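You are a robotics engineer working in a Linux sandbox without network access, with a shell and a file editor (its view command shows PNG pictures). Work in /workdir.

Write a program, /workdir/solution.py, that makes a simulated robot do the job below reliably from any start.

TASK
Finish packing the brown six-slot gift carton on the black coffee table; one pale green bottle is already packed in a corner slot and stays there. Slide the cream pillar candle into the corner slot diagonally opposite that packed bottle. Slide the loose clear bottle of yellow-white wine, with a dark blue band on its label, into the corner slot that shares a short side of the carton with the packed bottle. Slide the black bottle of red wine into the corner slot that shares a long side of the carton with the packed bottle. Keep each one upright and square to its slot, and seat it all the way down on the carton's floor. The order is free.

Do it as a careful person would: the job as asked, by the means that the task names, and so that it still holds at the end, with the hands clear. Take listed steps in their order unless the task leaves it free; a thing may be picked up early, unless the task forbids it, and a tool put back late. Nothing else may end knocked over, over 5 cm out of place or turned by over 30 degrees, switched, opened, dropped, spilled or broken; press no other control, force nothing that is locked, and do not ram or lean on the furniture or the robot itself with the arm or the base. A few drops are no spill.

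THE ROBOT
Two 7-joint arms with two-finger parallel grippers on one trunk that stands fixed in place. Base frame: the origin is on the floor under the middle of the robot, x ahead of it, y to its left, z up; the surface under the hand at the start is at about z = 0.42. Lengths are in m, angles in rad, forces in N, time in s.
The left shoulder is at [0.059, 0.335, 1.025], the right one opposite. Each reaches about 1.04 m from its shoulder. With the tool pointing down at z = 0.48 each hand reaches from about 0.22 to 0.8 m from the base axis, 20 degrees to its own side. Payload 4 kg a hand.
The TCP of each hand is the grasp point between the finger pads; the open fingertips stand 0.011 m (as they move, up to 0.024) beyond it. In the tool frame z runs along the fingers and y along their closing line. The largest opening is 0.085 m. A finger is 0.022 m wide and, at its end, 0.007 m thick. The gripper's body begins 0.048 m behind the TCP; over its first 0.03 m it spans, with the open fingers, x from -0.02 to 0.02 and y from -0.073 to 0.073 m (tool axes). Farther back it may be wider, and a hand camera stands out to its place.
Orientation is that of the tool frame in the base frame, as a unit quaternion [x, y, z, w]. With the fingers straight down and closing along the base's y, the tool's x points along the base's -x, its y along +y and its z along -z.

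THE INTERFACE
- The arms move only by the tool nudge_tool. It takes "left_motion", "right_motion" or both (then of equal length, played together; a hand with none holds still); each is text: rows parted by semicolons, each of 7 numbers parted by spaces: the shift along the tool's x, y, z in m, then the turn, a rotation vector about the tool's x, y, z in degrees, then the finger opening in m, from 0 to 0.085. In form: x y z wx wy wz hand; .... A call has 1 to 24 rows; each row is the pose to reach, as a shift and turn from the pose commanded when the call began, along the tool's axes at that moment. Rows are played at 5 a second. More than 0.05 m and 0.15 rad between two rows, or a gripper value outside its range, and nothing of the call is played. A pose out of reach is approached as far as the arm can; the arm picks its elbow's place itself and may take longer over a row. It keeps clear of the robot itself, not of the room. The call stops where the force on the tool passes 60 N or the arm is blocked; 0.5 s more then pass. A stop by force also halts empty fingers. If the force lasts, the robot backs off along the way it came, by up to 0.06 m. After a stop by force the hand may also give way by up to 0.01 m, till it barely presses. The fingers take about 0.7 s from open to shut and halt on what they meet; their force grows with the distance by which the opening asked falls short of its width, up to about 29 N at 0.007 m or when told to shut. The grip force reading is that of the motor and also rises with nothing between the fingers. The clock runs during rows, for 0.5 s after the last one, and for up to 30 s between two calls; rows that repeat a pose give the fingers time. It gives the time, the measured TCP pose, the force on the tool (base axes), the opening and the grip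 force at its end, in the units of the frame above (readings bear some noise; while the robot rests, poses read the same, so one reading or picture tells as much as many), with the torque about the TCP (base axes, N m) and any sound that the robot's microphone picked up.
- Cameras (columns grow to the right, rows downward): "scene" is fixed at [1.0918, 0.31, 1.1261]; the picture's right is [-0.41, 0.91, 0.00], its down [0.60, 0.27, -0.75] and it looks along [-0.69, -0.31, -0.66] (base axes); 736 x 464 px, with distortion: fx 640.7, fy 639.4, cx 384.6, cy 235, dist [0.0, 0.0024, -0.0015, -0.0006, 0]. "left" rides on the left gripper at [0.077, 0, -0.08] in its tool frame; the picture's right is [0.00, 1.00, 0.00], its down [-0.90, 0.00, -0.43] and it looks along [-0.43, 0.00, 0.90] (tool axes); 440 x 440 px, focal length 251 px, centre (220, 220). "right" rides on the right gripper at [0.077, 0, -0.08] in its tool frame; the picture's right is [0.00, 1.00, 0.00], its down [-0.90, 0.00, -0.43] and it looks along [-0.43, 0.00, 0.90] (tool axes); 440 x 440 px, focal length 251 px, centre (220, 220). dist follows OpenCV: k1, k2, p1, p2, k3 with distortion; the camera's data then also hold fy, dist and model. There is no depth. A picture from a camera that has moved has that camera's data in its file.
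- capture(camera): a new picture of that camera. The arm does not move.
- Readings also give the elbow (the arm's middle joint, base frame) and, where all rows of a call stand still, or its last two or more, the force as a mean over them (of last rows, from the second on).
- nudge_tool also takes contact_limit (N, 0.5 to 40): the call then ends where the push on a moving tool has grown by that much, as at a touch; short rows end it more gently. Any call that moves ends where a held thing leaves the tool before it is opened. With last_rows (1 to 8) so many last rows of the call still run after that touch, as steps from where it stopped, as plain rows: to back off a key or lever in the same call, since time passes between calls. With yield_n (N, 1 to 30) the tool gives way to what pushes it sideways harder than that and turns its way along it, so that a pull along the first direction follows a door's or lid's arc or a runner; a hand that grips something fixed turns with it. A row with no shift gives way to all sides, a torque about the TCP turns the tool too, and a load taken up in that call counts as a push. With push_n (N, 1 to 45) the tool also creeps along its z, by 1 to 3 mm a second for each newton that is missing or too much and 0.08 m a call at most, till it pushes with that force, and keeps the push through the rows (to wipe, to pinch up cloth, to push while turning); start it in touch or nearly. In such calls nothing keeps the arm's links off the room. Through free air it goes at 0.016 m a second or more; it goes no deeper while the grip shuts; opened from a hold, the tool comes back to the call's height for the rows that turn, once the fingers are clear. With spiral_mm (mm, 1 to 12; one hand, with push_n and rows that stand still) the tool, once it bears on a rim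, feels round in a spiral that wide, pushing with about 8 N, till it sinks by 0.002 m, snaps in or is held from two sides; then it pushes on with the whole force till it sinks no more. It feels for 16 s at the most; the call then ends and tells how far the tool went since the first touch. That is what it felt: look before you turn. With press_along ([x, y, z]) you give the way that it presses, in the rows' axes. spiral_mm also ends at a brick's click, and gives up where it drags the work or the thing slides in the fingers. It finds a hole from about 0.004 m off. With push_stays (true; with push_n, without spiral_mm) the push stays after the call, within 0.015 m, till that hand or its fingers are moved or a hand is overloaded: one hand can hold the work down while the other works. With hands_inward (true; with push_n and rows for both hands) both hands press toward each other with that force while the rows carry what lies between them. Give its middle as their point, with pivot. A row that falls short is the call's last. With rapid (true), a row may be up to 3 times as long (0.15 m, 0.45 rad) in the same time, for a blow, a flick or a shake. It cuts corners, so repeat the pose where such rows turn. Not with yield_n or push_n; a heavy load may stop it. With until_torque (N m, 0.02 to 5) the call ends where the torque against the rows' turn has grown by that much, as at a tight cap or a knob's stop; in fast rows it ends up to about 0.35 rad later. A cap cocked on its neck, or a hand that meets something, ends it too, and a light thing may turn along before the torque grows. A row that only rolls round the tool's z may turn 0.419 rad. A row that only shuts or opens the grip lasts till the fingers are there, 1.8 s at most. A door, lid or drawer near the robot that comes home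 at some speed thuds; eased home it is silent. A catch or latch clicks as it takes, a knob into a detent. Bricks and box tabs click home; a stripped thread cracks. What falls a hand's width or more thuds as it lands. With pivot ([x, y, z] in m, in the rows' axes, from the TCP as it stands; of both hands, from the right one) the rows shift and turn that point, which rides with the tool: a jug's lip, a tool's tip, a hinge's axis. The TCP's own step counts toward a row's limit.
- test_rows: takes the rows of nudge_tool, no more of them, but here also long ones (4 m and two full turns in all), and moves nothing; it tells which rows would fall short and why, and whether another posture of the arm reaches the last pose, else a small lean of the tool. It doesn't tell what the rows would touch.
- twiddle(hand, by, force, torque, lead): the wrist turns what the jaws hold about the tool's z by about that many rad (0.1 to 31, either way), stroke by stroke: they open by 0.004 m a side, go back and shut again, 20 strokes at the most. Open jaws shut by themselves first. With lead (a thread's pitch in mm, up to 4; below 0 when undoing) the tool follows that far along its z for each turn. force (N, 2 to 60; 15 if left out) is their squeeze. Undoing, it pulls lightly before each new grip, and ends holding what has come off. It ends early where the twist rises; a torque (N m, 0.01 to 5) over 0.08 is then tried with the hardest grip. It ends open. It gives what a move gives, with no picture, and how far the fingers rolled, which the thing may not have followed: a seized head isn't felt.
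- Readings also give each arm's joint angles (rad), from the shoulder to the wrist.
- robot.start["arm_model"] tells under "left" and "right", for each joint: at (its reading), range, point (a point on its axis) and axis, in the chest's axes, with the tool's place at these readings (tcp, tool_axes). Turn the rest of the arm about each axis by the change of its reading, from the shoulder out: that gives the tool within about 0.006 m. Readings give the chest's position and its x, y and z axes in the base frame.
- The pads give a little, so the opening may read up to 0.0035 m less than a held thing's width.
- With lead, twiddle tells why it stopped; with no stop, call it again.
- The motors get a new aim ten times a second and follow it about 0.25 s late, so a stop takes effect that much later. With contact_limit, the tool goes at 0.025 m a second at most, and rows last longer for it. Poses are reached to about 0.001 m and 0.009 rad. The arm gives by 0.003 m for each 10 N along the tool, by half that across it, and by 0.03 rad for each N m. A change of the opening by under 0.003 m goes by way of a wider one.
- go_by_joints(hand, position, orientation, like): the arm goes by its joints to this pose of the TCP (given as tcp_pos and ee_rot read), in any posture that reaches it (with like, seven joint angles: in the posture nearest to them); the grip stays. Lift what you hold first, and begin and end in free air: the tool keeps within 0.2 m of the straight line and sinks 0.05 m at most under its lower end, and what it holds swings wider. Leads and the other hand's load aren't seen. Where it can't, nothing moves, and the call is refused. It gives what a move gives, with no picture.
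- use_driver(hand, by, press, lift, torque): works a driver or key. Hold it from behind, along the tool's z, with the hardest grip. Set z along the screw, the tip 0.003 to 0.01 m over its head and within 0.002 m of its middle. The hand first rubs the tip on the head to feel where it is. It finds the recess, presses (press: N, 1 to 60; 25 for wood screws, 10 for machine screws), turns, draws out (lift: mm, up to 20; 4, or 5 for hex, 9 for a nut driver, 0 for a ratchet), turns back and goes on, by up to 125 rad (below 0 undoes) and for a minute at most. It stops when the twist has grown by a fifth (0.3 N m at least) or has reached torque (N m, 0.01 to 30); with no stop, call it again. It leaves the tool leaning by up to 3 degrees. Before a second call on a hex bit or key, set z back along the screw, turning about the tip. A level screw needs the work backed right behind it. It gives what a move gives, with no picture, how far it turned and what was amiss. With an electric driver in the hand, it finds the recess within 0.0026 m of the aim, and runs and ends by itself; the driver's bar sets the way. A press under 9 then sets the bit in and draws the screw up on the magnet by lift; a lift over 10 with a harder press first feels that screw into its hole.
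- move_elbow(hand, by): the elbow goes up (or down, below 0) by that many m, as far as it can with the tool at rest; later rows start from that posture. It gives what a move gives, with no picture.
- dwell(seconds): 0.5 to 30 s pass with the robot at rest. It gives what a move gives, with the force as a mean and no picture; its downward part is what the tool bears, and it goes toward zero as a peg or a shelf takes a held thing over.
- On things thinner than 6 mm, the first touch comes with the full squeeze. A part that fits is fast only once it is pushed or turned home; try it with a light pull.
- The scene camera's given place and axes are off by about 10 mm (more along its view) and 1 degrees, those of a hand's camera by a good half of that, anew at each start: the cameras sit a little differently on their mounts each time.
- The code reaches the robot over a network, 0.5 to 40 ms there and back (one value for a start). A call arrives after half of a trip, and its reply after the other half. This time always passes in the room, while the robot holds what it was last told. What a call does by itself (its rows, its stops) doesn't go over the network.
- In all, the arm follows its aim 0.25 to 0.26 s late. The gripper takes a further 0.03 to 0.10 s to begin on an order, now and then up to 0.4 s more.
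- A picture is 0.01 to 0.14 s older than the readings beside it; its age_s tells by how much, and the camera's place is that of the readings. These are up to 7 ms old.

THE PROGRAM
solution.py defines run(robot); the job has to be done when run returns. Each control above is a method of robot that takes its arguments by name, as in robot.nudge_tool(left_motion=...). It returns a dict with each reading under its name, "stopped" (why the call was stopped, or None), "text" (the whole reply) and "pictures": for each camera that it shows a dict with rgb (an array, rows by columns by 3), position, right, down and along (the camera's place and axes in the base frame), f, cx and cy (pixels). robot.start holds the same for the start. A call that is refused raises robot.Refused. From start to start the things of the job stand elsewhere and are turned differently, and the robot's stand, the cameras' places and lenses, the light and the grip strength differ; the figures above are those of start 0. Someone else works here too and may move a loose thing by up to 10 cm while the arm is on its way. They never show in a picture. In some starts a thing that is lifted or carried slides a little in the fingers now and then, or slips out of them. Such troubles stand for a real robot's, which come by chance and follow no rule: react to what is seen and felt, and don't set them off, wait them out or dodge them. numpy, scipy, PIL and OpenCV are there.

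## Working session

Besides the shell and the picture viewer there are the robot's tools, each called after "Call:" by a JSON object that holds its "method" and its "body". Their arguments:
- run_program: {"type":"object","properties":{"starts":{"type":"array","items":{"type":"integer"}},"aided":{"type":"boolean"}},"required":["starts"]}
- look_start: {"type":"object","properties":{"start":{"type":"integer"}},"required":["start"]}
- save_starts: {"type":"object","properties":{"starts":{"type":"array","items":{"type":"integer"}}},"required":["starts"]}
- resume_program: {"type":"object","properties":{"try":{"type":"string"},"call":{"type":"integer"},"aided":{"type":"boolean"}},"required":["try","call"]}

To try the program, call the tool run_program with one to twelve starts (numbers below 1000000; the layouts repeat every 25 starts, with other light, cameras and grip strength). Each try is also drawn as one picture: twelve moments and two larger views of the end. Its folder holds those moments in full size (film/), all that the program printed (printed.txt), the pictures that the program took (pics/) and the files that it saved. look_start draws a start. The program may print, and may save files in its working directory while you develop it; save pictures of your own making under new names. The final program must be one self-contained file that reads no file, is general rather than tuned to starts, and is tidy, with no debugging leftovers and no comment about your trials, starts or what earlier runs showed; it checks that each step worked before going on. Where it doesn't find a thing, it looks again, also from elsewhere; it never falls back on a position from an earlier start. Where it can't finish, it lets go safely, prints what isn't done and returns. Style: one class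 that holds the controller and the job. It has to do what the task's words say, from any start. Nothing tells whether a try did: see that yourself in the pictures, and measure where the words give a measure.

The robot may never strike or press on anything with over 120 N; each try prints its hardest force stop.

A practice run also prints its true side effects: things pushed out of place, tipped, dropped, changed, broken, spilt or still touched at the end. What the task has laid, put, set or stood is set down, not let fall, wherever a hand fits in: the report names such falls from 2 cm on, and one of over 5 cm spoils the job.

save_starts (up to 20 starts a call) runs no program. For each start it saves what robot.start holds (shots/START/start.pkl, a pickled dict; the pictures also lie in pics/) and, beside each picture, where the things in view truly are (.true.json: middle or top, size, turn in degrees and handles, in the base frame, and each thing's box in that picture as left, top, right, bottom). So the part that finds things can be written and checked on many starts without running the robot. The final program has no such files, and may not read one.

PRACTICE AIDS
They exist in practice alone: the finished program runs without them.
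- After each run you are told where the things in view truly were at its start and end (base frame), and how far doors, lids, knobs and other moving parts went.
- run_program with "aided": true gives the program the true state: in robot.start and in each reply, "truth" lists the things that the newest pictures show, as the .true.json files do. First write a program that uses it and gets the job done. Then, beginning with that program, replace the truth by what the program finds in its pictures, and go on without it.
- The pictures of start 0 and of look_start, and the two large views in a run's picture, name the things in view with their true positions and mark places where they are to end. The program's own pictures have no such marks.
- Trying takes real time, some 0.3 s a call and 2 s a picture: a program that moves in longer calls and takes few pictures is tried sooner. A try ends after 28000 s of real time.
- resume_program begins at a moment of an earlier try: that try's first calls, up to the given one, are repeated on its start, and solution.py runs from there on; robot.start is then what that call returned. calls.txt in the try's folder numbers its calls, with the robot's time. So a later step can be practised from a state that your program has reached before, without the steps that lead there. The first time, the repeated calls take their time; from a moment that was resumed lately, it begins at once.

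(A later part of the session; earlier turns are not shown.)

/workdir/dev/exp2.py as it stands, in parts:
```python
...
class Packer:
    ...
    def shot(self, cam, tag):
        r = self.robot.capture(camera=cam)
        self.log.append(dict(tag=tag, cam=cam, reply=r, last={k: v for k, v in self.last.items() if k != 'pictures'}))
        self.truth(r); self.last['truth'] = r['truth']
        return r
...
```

```bash
cd /workdir; cat runs/006_start1/printed.txt | sed -e "s/\['stops so far.*//" -e 's/stop None//' -e 's/ T \[[^]]*\]//' -e 's/rot \[[^]]*\]//' -e 's/gf [0-9.]*//' -e 's/  */ /g' | cut -c1-170 | grep -v 'TRUTH\|^Q' | sed -n '3,105p'
```

```text
t7.1 left [0.5855 0.2262 0.8506] err [0.6 1.1 0.9] F [-0.8, 0.8, -0.5] gap 0.0850 q [ 0. 0.7 -0.3 1.4 0.2 1. 1.3] []
t10.6 left [0.6852 0.2033 0.8399] err [-0.8 -0.7 -0.1] F [0.0, 0.2, -1.0] gap 0.0850 q [ 0.3 1. 0.1 1. -0.1 1.2 0.1] []
t12.1 left [0.6875 0.2052 0.7605] err [1.5 1.2 0.5] F [-0.2, 1.0, -0.2] gap 0.0850 q [ 0.2 1.1 0.1 1. -0.1 1. 0.1] []
t14.1 left [0.6852 0.2031 0.6924] err [-0.8 -0.9 0.4] F [0.2, 0.8, -0.3] gap 0.0850 q [ 0.2 1.2 0.1 1.1 -0.1 0.9 0.1] []
t15.4 grip [0.6854, 0.2033, 0.6925] 0.0294 37.4 [0.6, 1.0, 0.5] [0.06, -0.01, 0.01] None
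t18.0 left [0.6863 0.2045 0.7923] err [0.3 0.5 0.3] F [0.1, 0.2, 0.5] gap 0.0001 q [ 0.2 1. 0.1 1. -0.1 1.1 0.1] stop stopped in row 8 (left hand): the held thing left th
 true white wine bottle [0.667, 0.208, 0.568] 0 [0.42, 0.716]
t18.7 left [0.6864 0.2042 0.7926] err [ 34.1 -314. 0.6] F [0.4, -0.3, -0.7] gap 0.0001 q [ 0.2 1. 0.1 1. -0.1 1.1 0.1] stop stopped in row 1 (left hand): the held thing l
== tilt 0 d 0.630
t23.1 left [0.663 0.522 0.7723] err [1.1 0.8 0.3] F [1.0, 0.5, -1.1] gap 0.0001 q [-0.2 1. 0.2 1.1 -0.2 1.1 0.1] []
t25.0 left [0.66 0.5207 0.842 ] err [-1.9 -0.5 0. ] F [-0.1, 0.2, -0.1] gap 0.0001 q [-0.2 0.9 0.2 1. -0.2 1.2 0.1] []
== tilt 0 d 0.645
t26.9 left [0.6762 0.5255 0.7702] err [ 0. -0.1 -1.8] F [0.2, -0.1, 0.4] gap 0.0001 q [-0.2 1.1 0.2 1. -0.2 1.1 0.1] []
t29.0 left [0.6766 0.5248 0.8431] err [ 0.4 -0.8 1.1] F [-0.1, 0.5, -0.6] gap 0.0001 q [-0.2 1. 0.2 0.9 -0.2 1.2 0.1] []
== tilt 0 d 0.660
t31.0 left [0.6914 0.5308 0.7717] err [ 0.9 0.8 -0.3] F [-0.2, -0.2, 0.3] gap 0.0001 q [-0.2 1.1 0.2 0.9 -0.2 1.2 0.1] []
t32.9 left [0.69 0.5301 0.843 ] err [-0.5 0.1 1. ] F [-0.3, -0.2, 0.3] gap 0.0001 q [-0.2 1. 0.2 0.8 -0.2 1.3 0.1] []
== tilt 0 d 0.675
t34.8 left [0.7041 0.5342 0.7717] err [-0.8 -0.3 -0.3] F [0.0, 0.2, -0.1] gap 0.0001 q [-0.2 1.2 0.2 0.8 -0.2 1.2 0.1] []
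t36.8 left [0.7045 0.535 0.8419] err [-0.4 0.5 -0.1] F [0.5, 0.3, -0.3] gap 0.0001 q [-0.2 1.1 0.2 0.7 -0.2 1.3 0.1] []
== tilt 0 d 0.690
t38.7 left [0.719 0.5389 0.7716] err [-0.2 -0. -0.4] F [-0.2, 0.4, -0.3] gap 0.0001 q [-0.2 1.2 0.2 0.7 -0.2 1.3 0.1] []
t40.6 left [0.7191 0.5396 0.843 ] err [-0.1 0.7 1. ] F [-0.3, -0.1, -0.7] gap 0.0001 q [-0.3 1.1 0.2 0.6 -0.2 1.4 0.1] []
== tilt 0 d 0.705
t42.6 left [0.7339 0.543 0.772 ] err [ 0.4 -0.3 0. ] F [0.0, 0.3, -0.8] gap 0.0001 q [-0.3 1.3 0.2 0.5 -0.2 1.4 0.1] []
t44.5 left [0.7342 0.5434 0.8416] err [ 0.7 0.1 -0.4] F [-0.1, 0.5, -0.5] gap 0.0001 q [-0.3 1.2 0.2 0.4 -0.2 1.5 0.1] []
== tilt 0 d 0.720
t46.4 left [0.7464 0.5482 0.7731] err [-1.4 0.4 1.1] F [0.2, 0.4, 1.0] gap 0.0001 q [-0.3 1.3 0.2 0.4 -0.2 1.4 0.1] []
t48.4 left [0.7483 0.5466 0.8404] err [ 0.5 -1.2 -1.6] F [-0.3, -0.2, 0.4] gap 0.0001 q [-0.3 1.3 0.2 0.2 -0.2 1.7 0. ] []
t50.5 left [0.634 0.5106 0.7932] err [ 0.8 -1.7 1.2] F [-0.1, -0.7, 0.5] gap 0.0001 q [-0.2 0.9 0.2 1.2 -0.2 1. 0.1] []
t51.8 left [0.6331 0.5147 0.7913] err [-0.1 2.4 -0.7] F [-0.2, 0.1, 0.0] gap 0.0001 q [-0.2 0.9 0.2 1.2 -0.2 1. 0.1] []
t55.2 left [0.6848 0.2039 0.7935] err [-1.2 -0.1 1.5] F [-0.3, 0.1, -0.7] gap 0.0001 q [ 0.2 1. 0.1 1. -0.1 1.1 0.1] []
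 true white wine bottle [0.667, 0.208, 0.568] 0 [0.42, 0.716]
t57.3 left [0.694 0.2021 0.7403] err [ 8. -1.9 28.3] F [-3.1, 1.1, 37.0] gap 0.0001 q [ 0.2 1.1 0.1 1. -0.1 1. 0.1] []
t58.8 left [0.6968 0.2007 0.74 ] err [10.8 -3.3 58. ] F [-0.6, -0.5, 0.0] gap 0.0001 q [ 0.2 1.1 0.1 1. -0.1 1. 0.1] stop stopped in row 5 (left hand): the force on the t
t60.3 grip [0.6955, 0.2015, 0.7396] 0.0852 0.1 [-0.7, -0.3, -1.7] [0.03, 0.0, -0.03] None
t62.0 left [0.6869 0.2035 0.8417] err [ 0.9 -0.5 1.7] F [0.7, -0.1, 0.0] gap 0.0852 q [ 0.2 1. 0.1 1. -0.1 1.2 0.1] []
t64.2 left [0.6672 0.2091 0.8388] err [ 0.2 1.1 -1.2] F [0.6, -0.2, -0.5] gap 0.0852 q [ 0.2 0.7 0. 1.8 -0.1 0.2 0.1] []
t65.7 left [0.6655 0.2076 0.7587] err [-1.5 -0.4 -1.3] F [0.1, 0.0, -0.3] gap 0.0852 q [ 0.2 0.8 -0. 1.8 -0.1 -0. 0.1] []
t67.7 left [0.6685 0.2081 0.6933] err [1.5 0.1 1.3] F [-0.3, 0.0, -0.2] gap 0.0852 q [ 0.2 1. -0. 1.8 -0.1 -0.1 0.1] []
t69.0 grip [0.6685, 0.2082, 0.6934] 0.0292 37.7 [1.4, 1.2, -0.7] [0.06, -0.03, -0.02] None
t71.9 left [0.6669 0.208 0.7913] err [-0.1 0. -0.7] F [1.0, -0.3, -11.3] gap 0.0292 q [ 0.2 0.8 -0. 1.8 -0.1 0. 0.1] []
 true white wine bottle [0.666, 0.208, 0.66] 0 [0.511, 0.808]
t75.2 left [0.6539 0.5176 0.7919] err [ 1.6 -0.6 -0.1] F [-0.5, -0.1, -13.3] gap 0.0292 q [-0.3 0.8 0. 1.8 -0.1 0.1 0.1] []
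== tilt 30 d 0.700
t78.1 left [0.7285 0.5421 0.7718] err [-0.2 0.2 -0.2] F [0.7, -0.2, -11.9] gap 0.0292 q [-0.3 0.9 0. 1.5 -0.1 0.2 0.1] []
t80.2 left [0.7275 0.5427 0.8423] err [-1.2 0.8 0.3] F [-0.1, -0.7, -12.5] gap 0.0292 q [-0.3 0.8 0. 1.5 -0.1 0.3 0.1] []
== tilt 30 d 0.715
t82.1 left [0.7436 0.5463 0.772 ] err [0.5 0. 0. ] F [1.0, -0.3, -11.8] gap 0.0292 q [-0.3 1. 0. 1.4 -0.1 0.2 0.1] []
t84.1 left [0.7431 0.5455 0.8419] err [ 0. -0.8 -0.1] F [-1.1, -1.0, -12.7] gap 0.0292 q [-0.3 0.8 0. 1.4 -0.1 0.4 0.1] []
== tilt 30 d 0.730
t86.0 left [0.7573 0.5519 0.7721] err [-0.1 1.2 0.1] F [-0.6, 0.1, -13.0] gap 0.0292 q [-0.3 1. 0. 1.3 -0.1 0.3 0.1] []
t87.9 left [0.7565 0.551 0.8418] err [-0.9 0.3 -0.2] F [0.0, -0.2, -11.4] gap 0.0292 q [-0.3 0.9 0. 1.3 -0.1 0.4 0.1] []
== tilt 30 d 0.745
t90.6 left [0.7726 0.5545 0.7721] err [ 0.9 -0.7 0.1] F [0.2, -0.1, -12.1] gap 0.0292 q [-0.3 1. 0. 1.3 -0.1 0.3 0.1] []
t93.0 left [0.7547 0.5494 0.7812] err [-17. -5.8 -60.8] F [-1.0, -0.2, -13.8] gap 0.0292 q [-0.3 1. 0. 1.3 -0.1 0.4 0.1] stop stopped in row 7 (left hand): the arm was bl
t96.1 left [0.6363 0.5117 0.7973] err [ 3.1 -0.6 5.3] F [-0.2, -0.1, -12.8] gap 0.0292 q [-0.3 0.7 -0. 1.9 -0.1 0. 0.1] 
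t98.2 left [0.6315 0.5129 0.7921] err [-1.7 0.6 0.1] F [-0.7, -0.2, -12.7] gap 0.0292 q [-0.3 0.8 -0. 1.9 -0.1 -0. 0.1] 
t101.5 left [0.6694 0.2095 0.7897] err [ 2.4 1.5 -2.3] F [-0.1, 0.1, -11.9] gap 0.0292 q [ 0.2 0.8 0. 1.8 -0.1 0.1 0.1] 
 true white wine bottle [0.67, 0.21, 0.655] 1 [0.506, 0.804]
t103.4 left [0.6667 0.2068 0.7118] err [-0.3 -1.2 -0.2] F [0.1, -0.8, -12.0] gap 0.0292 q [ 0.2 1. -0. 1.8 -0.1 -0.1 0.1] 
t105.5 left [0.6678 0.208 0.7035] err [ 0.8 0. 21.5] F [1.7, -0.4, -8.6] gap 0.0292 q [ 0.2 1. -0. 1.8 -0.1 -0.1 0.1] stop stopped in row 8 (left hand): the force on the 
t107.6 grip [0.6673, 0.2082, 0.7024] 0.0847 0.0 [-0.2, 0.2, -0.5] [-0.02, -0.04, -0.03] None
t109.5 left [0.6652 0.2073 0.8392] err [-1.8 -0.7 -0.8] F [0.6, 0.3, 1.1] gap 0.0847 q [ 0.2 0.7 -0. 1.8 -0.1 0.2 0.1] 
t111.8 left [0.6709 0.2075 0.8414] err [-0.1 0.5 1.4] F [-0.5, -0.4, -0.4] gap 0.0847 q [-0.5 0.9 -0.7 2. 0.5 -0.4 0.4] 
t113.3 left [0.6714 0.207 0.7589] err [ 0.4 0. -1.1] F [0.4, 0.0, -0.6] gap 0.0847 q [-0.5 1.1 -0.6 1.9 0.6 -0.5 0.4] 
t115.2 left [0.671 0.2067 0.6921] err [ 0. -0.3 0.1] F [0.1, 0.3, -0.4] gap 0.0847 q [-0.4 1.3 -0.5 1.9 0.6 -0.6 0.5] 
t116.6 grip [0.6709, 0.2067, 0.692] 0.0292 37.6 [-0.1, -1.1, 0.1] [-0.05, 0.02, 0.01] None
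t118.9 left [0.6714 0.2077 0.7926] err [0.4 0.7 0.6] F [-0.4, -0.4, -11.5] gap 0.0292 q [-0.5 1.1 -0.6 2. 0.6 -0.5 0.4] 
 true white wine bottle [0.671, 0.207, 0.669] 0 [0.52, 0.817]
t123.0 left [0.655 0.5182 0.7926] err [ 2.7 -0. 0.6] F [-0.1, -0.7, -12.1] gap 0.0292 q [-0.5 0.9 -0.3 2.1 -0.1 -0.8 0.3] 
== tilt 55 d 0.760
t126.3 left [0.7842 0.5592 0.7726] err [-1.9 -0.4 0.6] F [1.0, -0.6, -13.1] gap 0.0292 q [-0.5 1.1 -0.3 1.6 -0.2 -0.5 0.4] 
t129.0 left [0.7868 0.56 0.8417] err [ 0.7 0.4 -0.3] F [-0.5, 0.3, -12.3] gap 0.0292 q [-0.5 0.9 -0.2 1.6 -0.3 -0.4 0.4] 
== tilt 55 d 0.775
t130.9 left [0.8007 0.5635 0.7724] err [ 0.3 -0.5 0.4] F [0.3, -0.5, -13.2] gap 0.0292 q [-0.5 1.1 -0.2 1.6 -0.2 -0.5 0.4] 
t133.0 left [0.8004 0.5645 0.8415] err [ 0. 0.5 -0.5] F [0.3, 0.3, -13.2] gap 0.0292 q [-0.4 1. -0.2 1.6 -0.3 -0.4 0.4] 
== tilt 55 d 0.790
t135.7 left [0.8145 0.5685 0.7699] err [-0.2 0. -2.1] F [-0.2, -0.1, -12.3] gap 0.0292 q [-0.5 1.1 -0.2 1.5 -0.2 -0.4 0.4] 
t138.1 left [0.7903 0.5564 0.7551] err [-24.4 -12.1 -86.9] F [0.0, 0.2, -13.5] gap 0.0292 q [-0.4 1.1 -0.2 1.5 -0.3 -0.3 0.4] stop stopped in row 7 (left hand): the arm w
t140.5 left [0.6378 0.5142 0.8058] err [ 4.6 1.9 13.8] F [-0.6, -0.6, -10.2] gap 0.0292 q [-0.6 0.9 -0.3 2.2 -0.1 -0.9 0.3] 
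t142.7 left [0.6327 0.5119 0.7876] err [-0.5 -0.4 -4.4] F [0.4, -0.2, -12.0] gap 0.0292 q [-0.5 1. -0.3 2.2 -0.1 -0.9 0.3] 
t146.2 left [0.67 0.2076 0.7927] err [-1. 0.6 0.7] F [-0.5, 1.1, -12.6] gap 0.0292 q [-0.5 1. -0.6 2. 0.6 -0.5 0.4] 
 true white wine bottle [0.669, 0.209, 0.663] 1 [0.515, 0.812]
t149.1 left [0.6707 0.206 0.7106] err [-0.3 -1. -1.4] F [0.2, 0.3, -11.8] gap 0.0292 q [-0.4 1.2 -0.5 1.9 0.6 -0.6 0.5] 
t151.4 left [0.6714 0.2066 0.6977] err [ 0.4 -0.4 15.7] F [0.4, 0.6, -11.3] gap 0.0292 q [-0.4 1.3 -0.5 1.9 0.6 -0.6 0.5] stop stopped in row 9 (left hand): the force on 
t153.5 grip [0.6711, 0.2064, 0.6968] 0.085 0.0 [-0.5, 0.2, 0.2] [0.0, -0.01, 0.03] None
t155.4 left [0.6709 0.2071 0.8412] err [-0.1 0.1 1.2] F [-1.1, 0.5, -0.3] gap 0.0850 q [-0.5 0.9 -0.6 2. 0.6 -0.4 0.3] 
t157.5 left [0.6687 0.2093 0.8399] err [ 0.7 0.3 -0.1] F [-0.3, -0.4, -0.6] gap 0.0850 q [-0.7 1.4 -0.7 2. 1. -1. 0.5] 
t159.1 left [0.6681 0.2076 0.7584] err [ 0.1 -1.4 -1.6] F [0.9, 0.6, -0.9] gap 0.0850 q [-0.7 1.6 -0.6 1.9 1.1 -1. 0.5] 
t161.0 left [0.6674 0.2103 0.692 ] err [-0.6 1.3 0. ] F [0.2, -0.6, 0.4] gap 0.0850 q [-0.6 1.7 -0.6 1.7 1.1 -1.1 0.5] 
t162.3 grip [0.6669, 0.21, 0.6922] 0.0293 37.7 [-1.5, -0.8, -0.5] [0.03, -0.04, 0.04] None
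t164.6 left [0.6685 0.2108 0.7907] err [ 0.5 1.8 -1.3] F [-0.1, -0.3, -0.2] gap 0.0001 q [-0.7 1.5 -0.6 1.9 1. -1. 0.5] stop stopped in row 8 (left hand): the held thing 
 true white wine bottle [0.667, 0.21, 0.568] 0 [0.42, 0.716]
t167.9 left [0.6519 0.5189 0.7923] err [-0.4 0.7 0.3] F [0.6, -1.1, -0.2] gap 0.0001 q [-0.9 1.6 -0.7 2.1 0.4 -1.6 0.8] 
== tilt 85 d 0.800
t171.1 left [0.8247 0.5712 0.7714] err [ 0.4 -0.2 -0.6] F [-0.4, 0.1, -0.5] gap 0.0001 q [-0.8 1.6 -0.8 1.5 0.3 -1.1 0.7] 
t173.0 left [0.8231 0.5717 0.843 ] err [-1.2 0.3 1. ] F [0.2, -0.5, -0.2] gap 0.0001 q [-0.8 1.4 -0.8 1.6 0.2 -1.1 0.8] 
== tilt 85 d 0.815
t174.9 left [0.8405 0.5753 0.771 ] err [ 1.9 -0.5 -1. ] F [0.4, -0.3, 0.0] gap 0.0001 q [-0.7 1.6 -0.8 1.4 0.3 -1.1 0.7] 
t176.9 left [0.8375 0.5765 0.8427] err [-1.1 0.7 0.7] F [0.0, 0.1, 0.9] gap 0.0001 q [-0.8 1.5 -0.8 1.5 0.2 -1.1 0.8] 
== tilt 85 d 0.830
t178.8 left [0.8531 0.5796 0.7717] err [ 0.2 -0.7 -0.3] F [0.8, 0.3, 0.0] gap 0.0001 q [-0.7 1.6 -0.8 1.4 0.3 -1. 0.7] 
```

```bash
cd /workdir && cat > dev/sheet.py <<'E'
import pickle,sys,numpy as np,cv2
def sheet(ims,cols,out,size=None):
    h=max(i.shape[0] for i in ims); w=max(i.shape[1] for i in ims)
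    rows=(len(ims)+cols-1)//cols
    W=np.zeros((rows*h,cols*w,3),np.uint8)
    for k,i in enumerate(ims): W[(k//cols)*h:(k//cols)*h+i.shape[0],(k%cols)*w:(k%cols)*w+i.shape[1]]=i
    if size: W=cv2.resize(W,None,fx=size,fy=size,interpolation=cv2.INTER_AREA)
    cv2.imwrite(out,W[...,::-1])
if __name__=='__main__':
    log=pickle.load(open(sys.argv[1]+'/log.pkl','rb'))
    ims=[]
    for k,e in enumerate(log):
        if e['cam']=='scene' or not any(t in e['tag'] for t in sys.argv[2:]): continue
        im=e['reply']['pictures'][e['cam']]['rgb'].copy()
        cv2.putText(im,'%d %s %s'%(k,e['cam'],e['tag']),(5,430),0,0.6,(0,255,0),1)
        ims.append(im)
    sheet(ims[:12],4,'/tmp/s.png')
E
python3 dev/sheet.py runs/005_start1 up calib candle; grep '^Q' runs/006_start1/printed.txt | sed -n '8,16p'
```

```text
Q [-0.304, 0.813, 0.023, 1.461, -0.093, 0.344, 0.096]
Q [-0.284, 0.841, 0.044, 1.398, -0.087, 0.377, 0.082]
Q [-0.291, 0.871, 0.038, 1.332, -0.091, 0.417, 0.084]
Q [-0.288, 0.981, 0.044, 1.271, -0.089, 0.445, 0.077]
Q [-0.456, 0.937, -0.237, 1.63, -0.26, -0.391, 0.407]
Q [-0.436, 0.953, -0.209, 1.574, -0.257, -0.353, 0.389]
Q [-0.419, 1.082, -0.194, 1.525, -0.271, -0.326, 0.398]
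Q [-0.784, 1.447, -0.808, 1.587, 0.201, -1.098, 0.752]
Q [-0.771, 1.456, -0.815, 1.529, 0.201, -1.056, 0.752]
```

View /tmp/s.png

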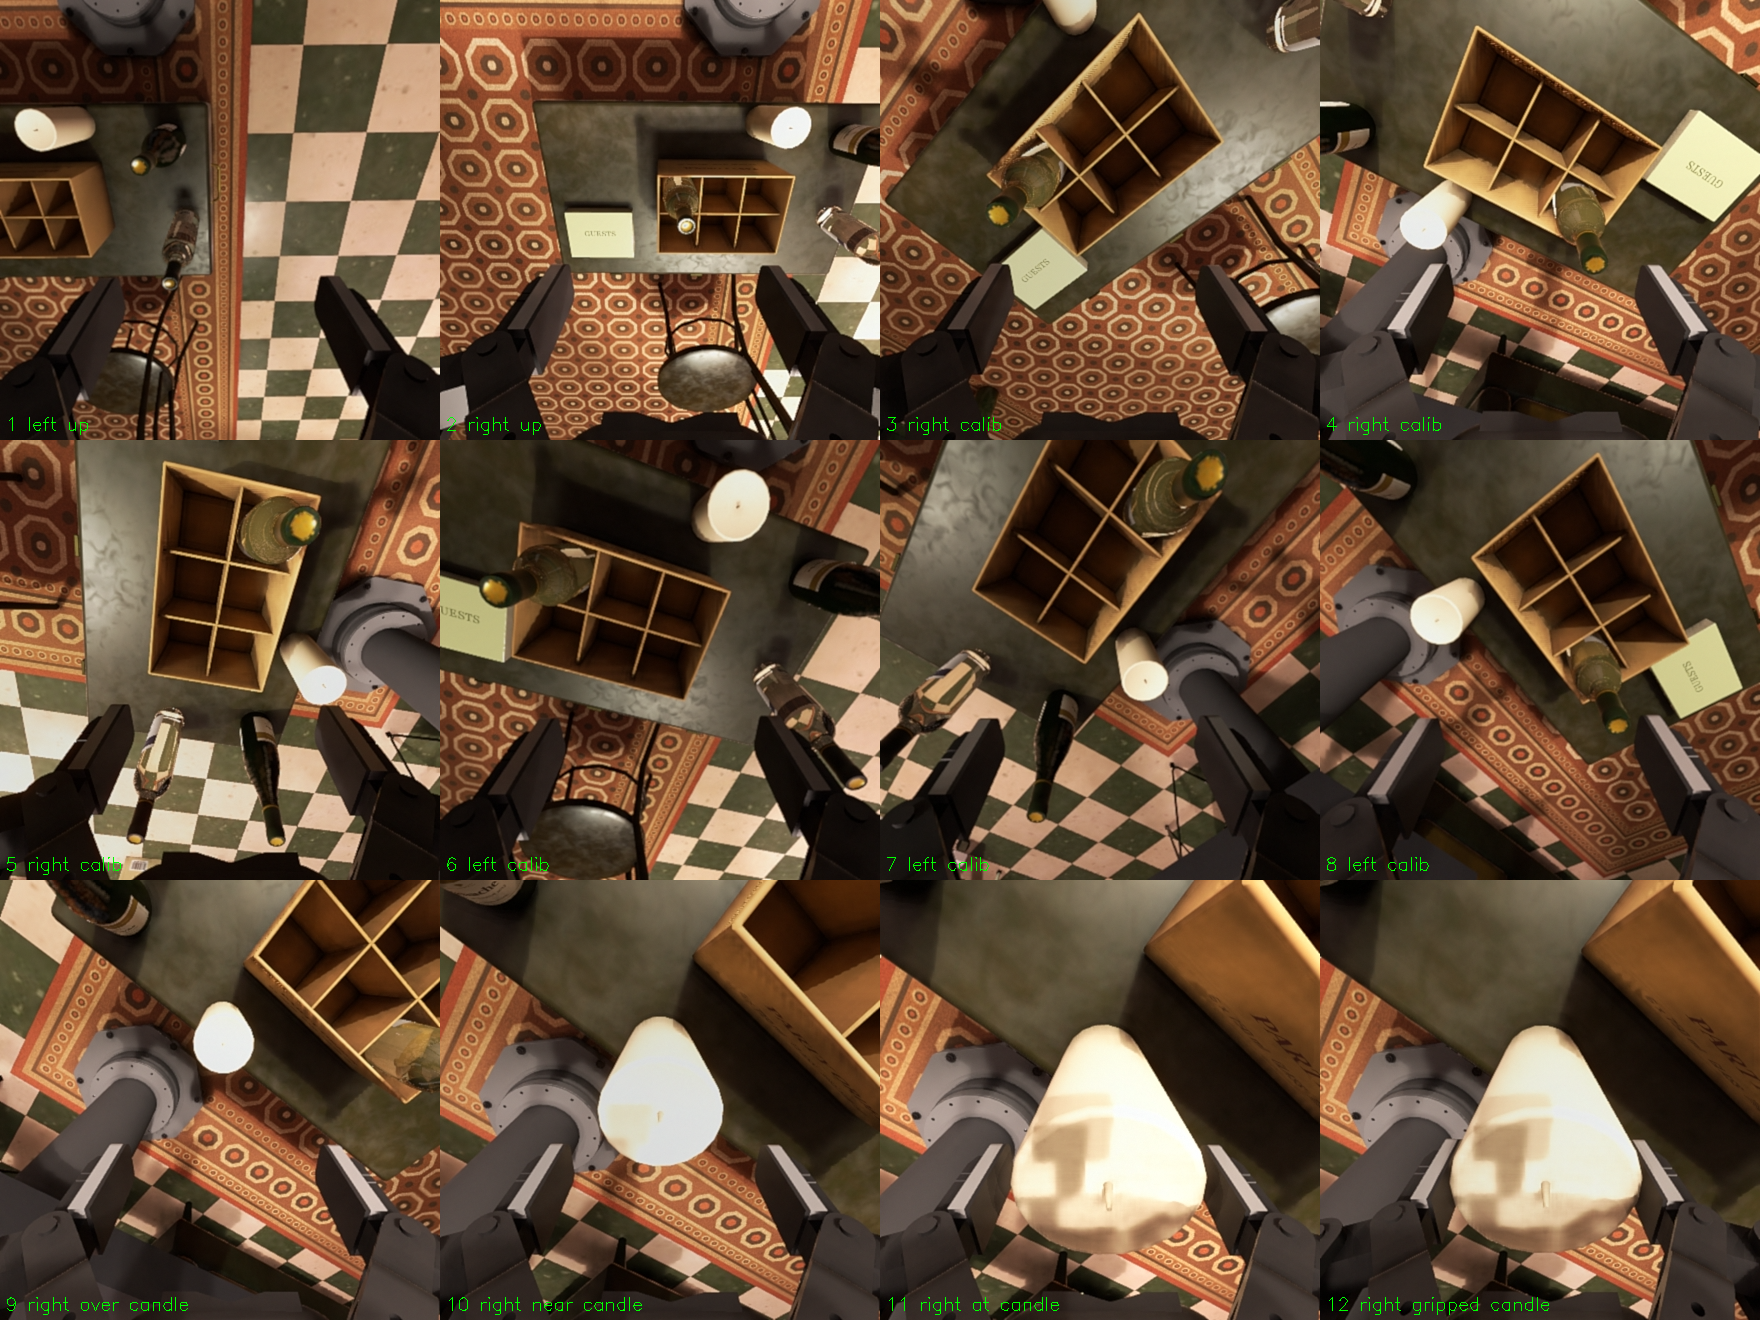

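```bash
cd /workdir && python3 - <<'E'
import sys; sys.path.insert(0,'dev')
from sheet import *
log=pickle.load(open('runs/005_start1/log.pkl','rb'))
sel={}
for k,e in enumerate(log):
    if e['cam']!='scene': sel[e['tag']]=(k,e)
ims=[]
for t in ['over white','near white','gripped white','above white','over red','near red','gripped red','above red','lifted red','above candle','done white','done red']:
    k,e=sel[t]; im=e['reply']['pictures'][e['cam']]['rgb'].copy()
    cv2.putText(im,'%d %s %s'%(k,e['cam'],e['tag']),(5,430),0,0.6,(0,255,0),1); ims.append(im)
sheet(ims,4,'/tmp/s.png')
E
```

```text
(no output)
```

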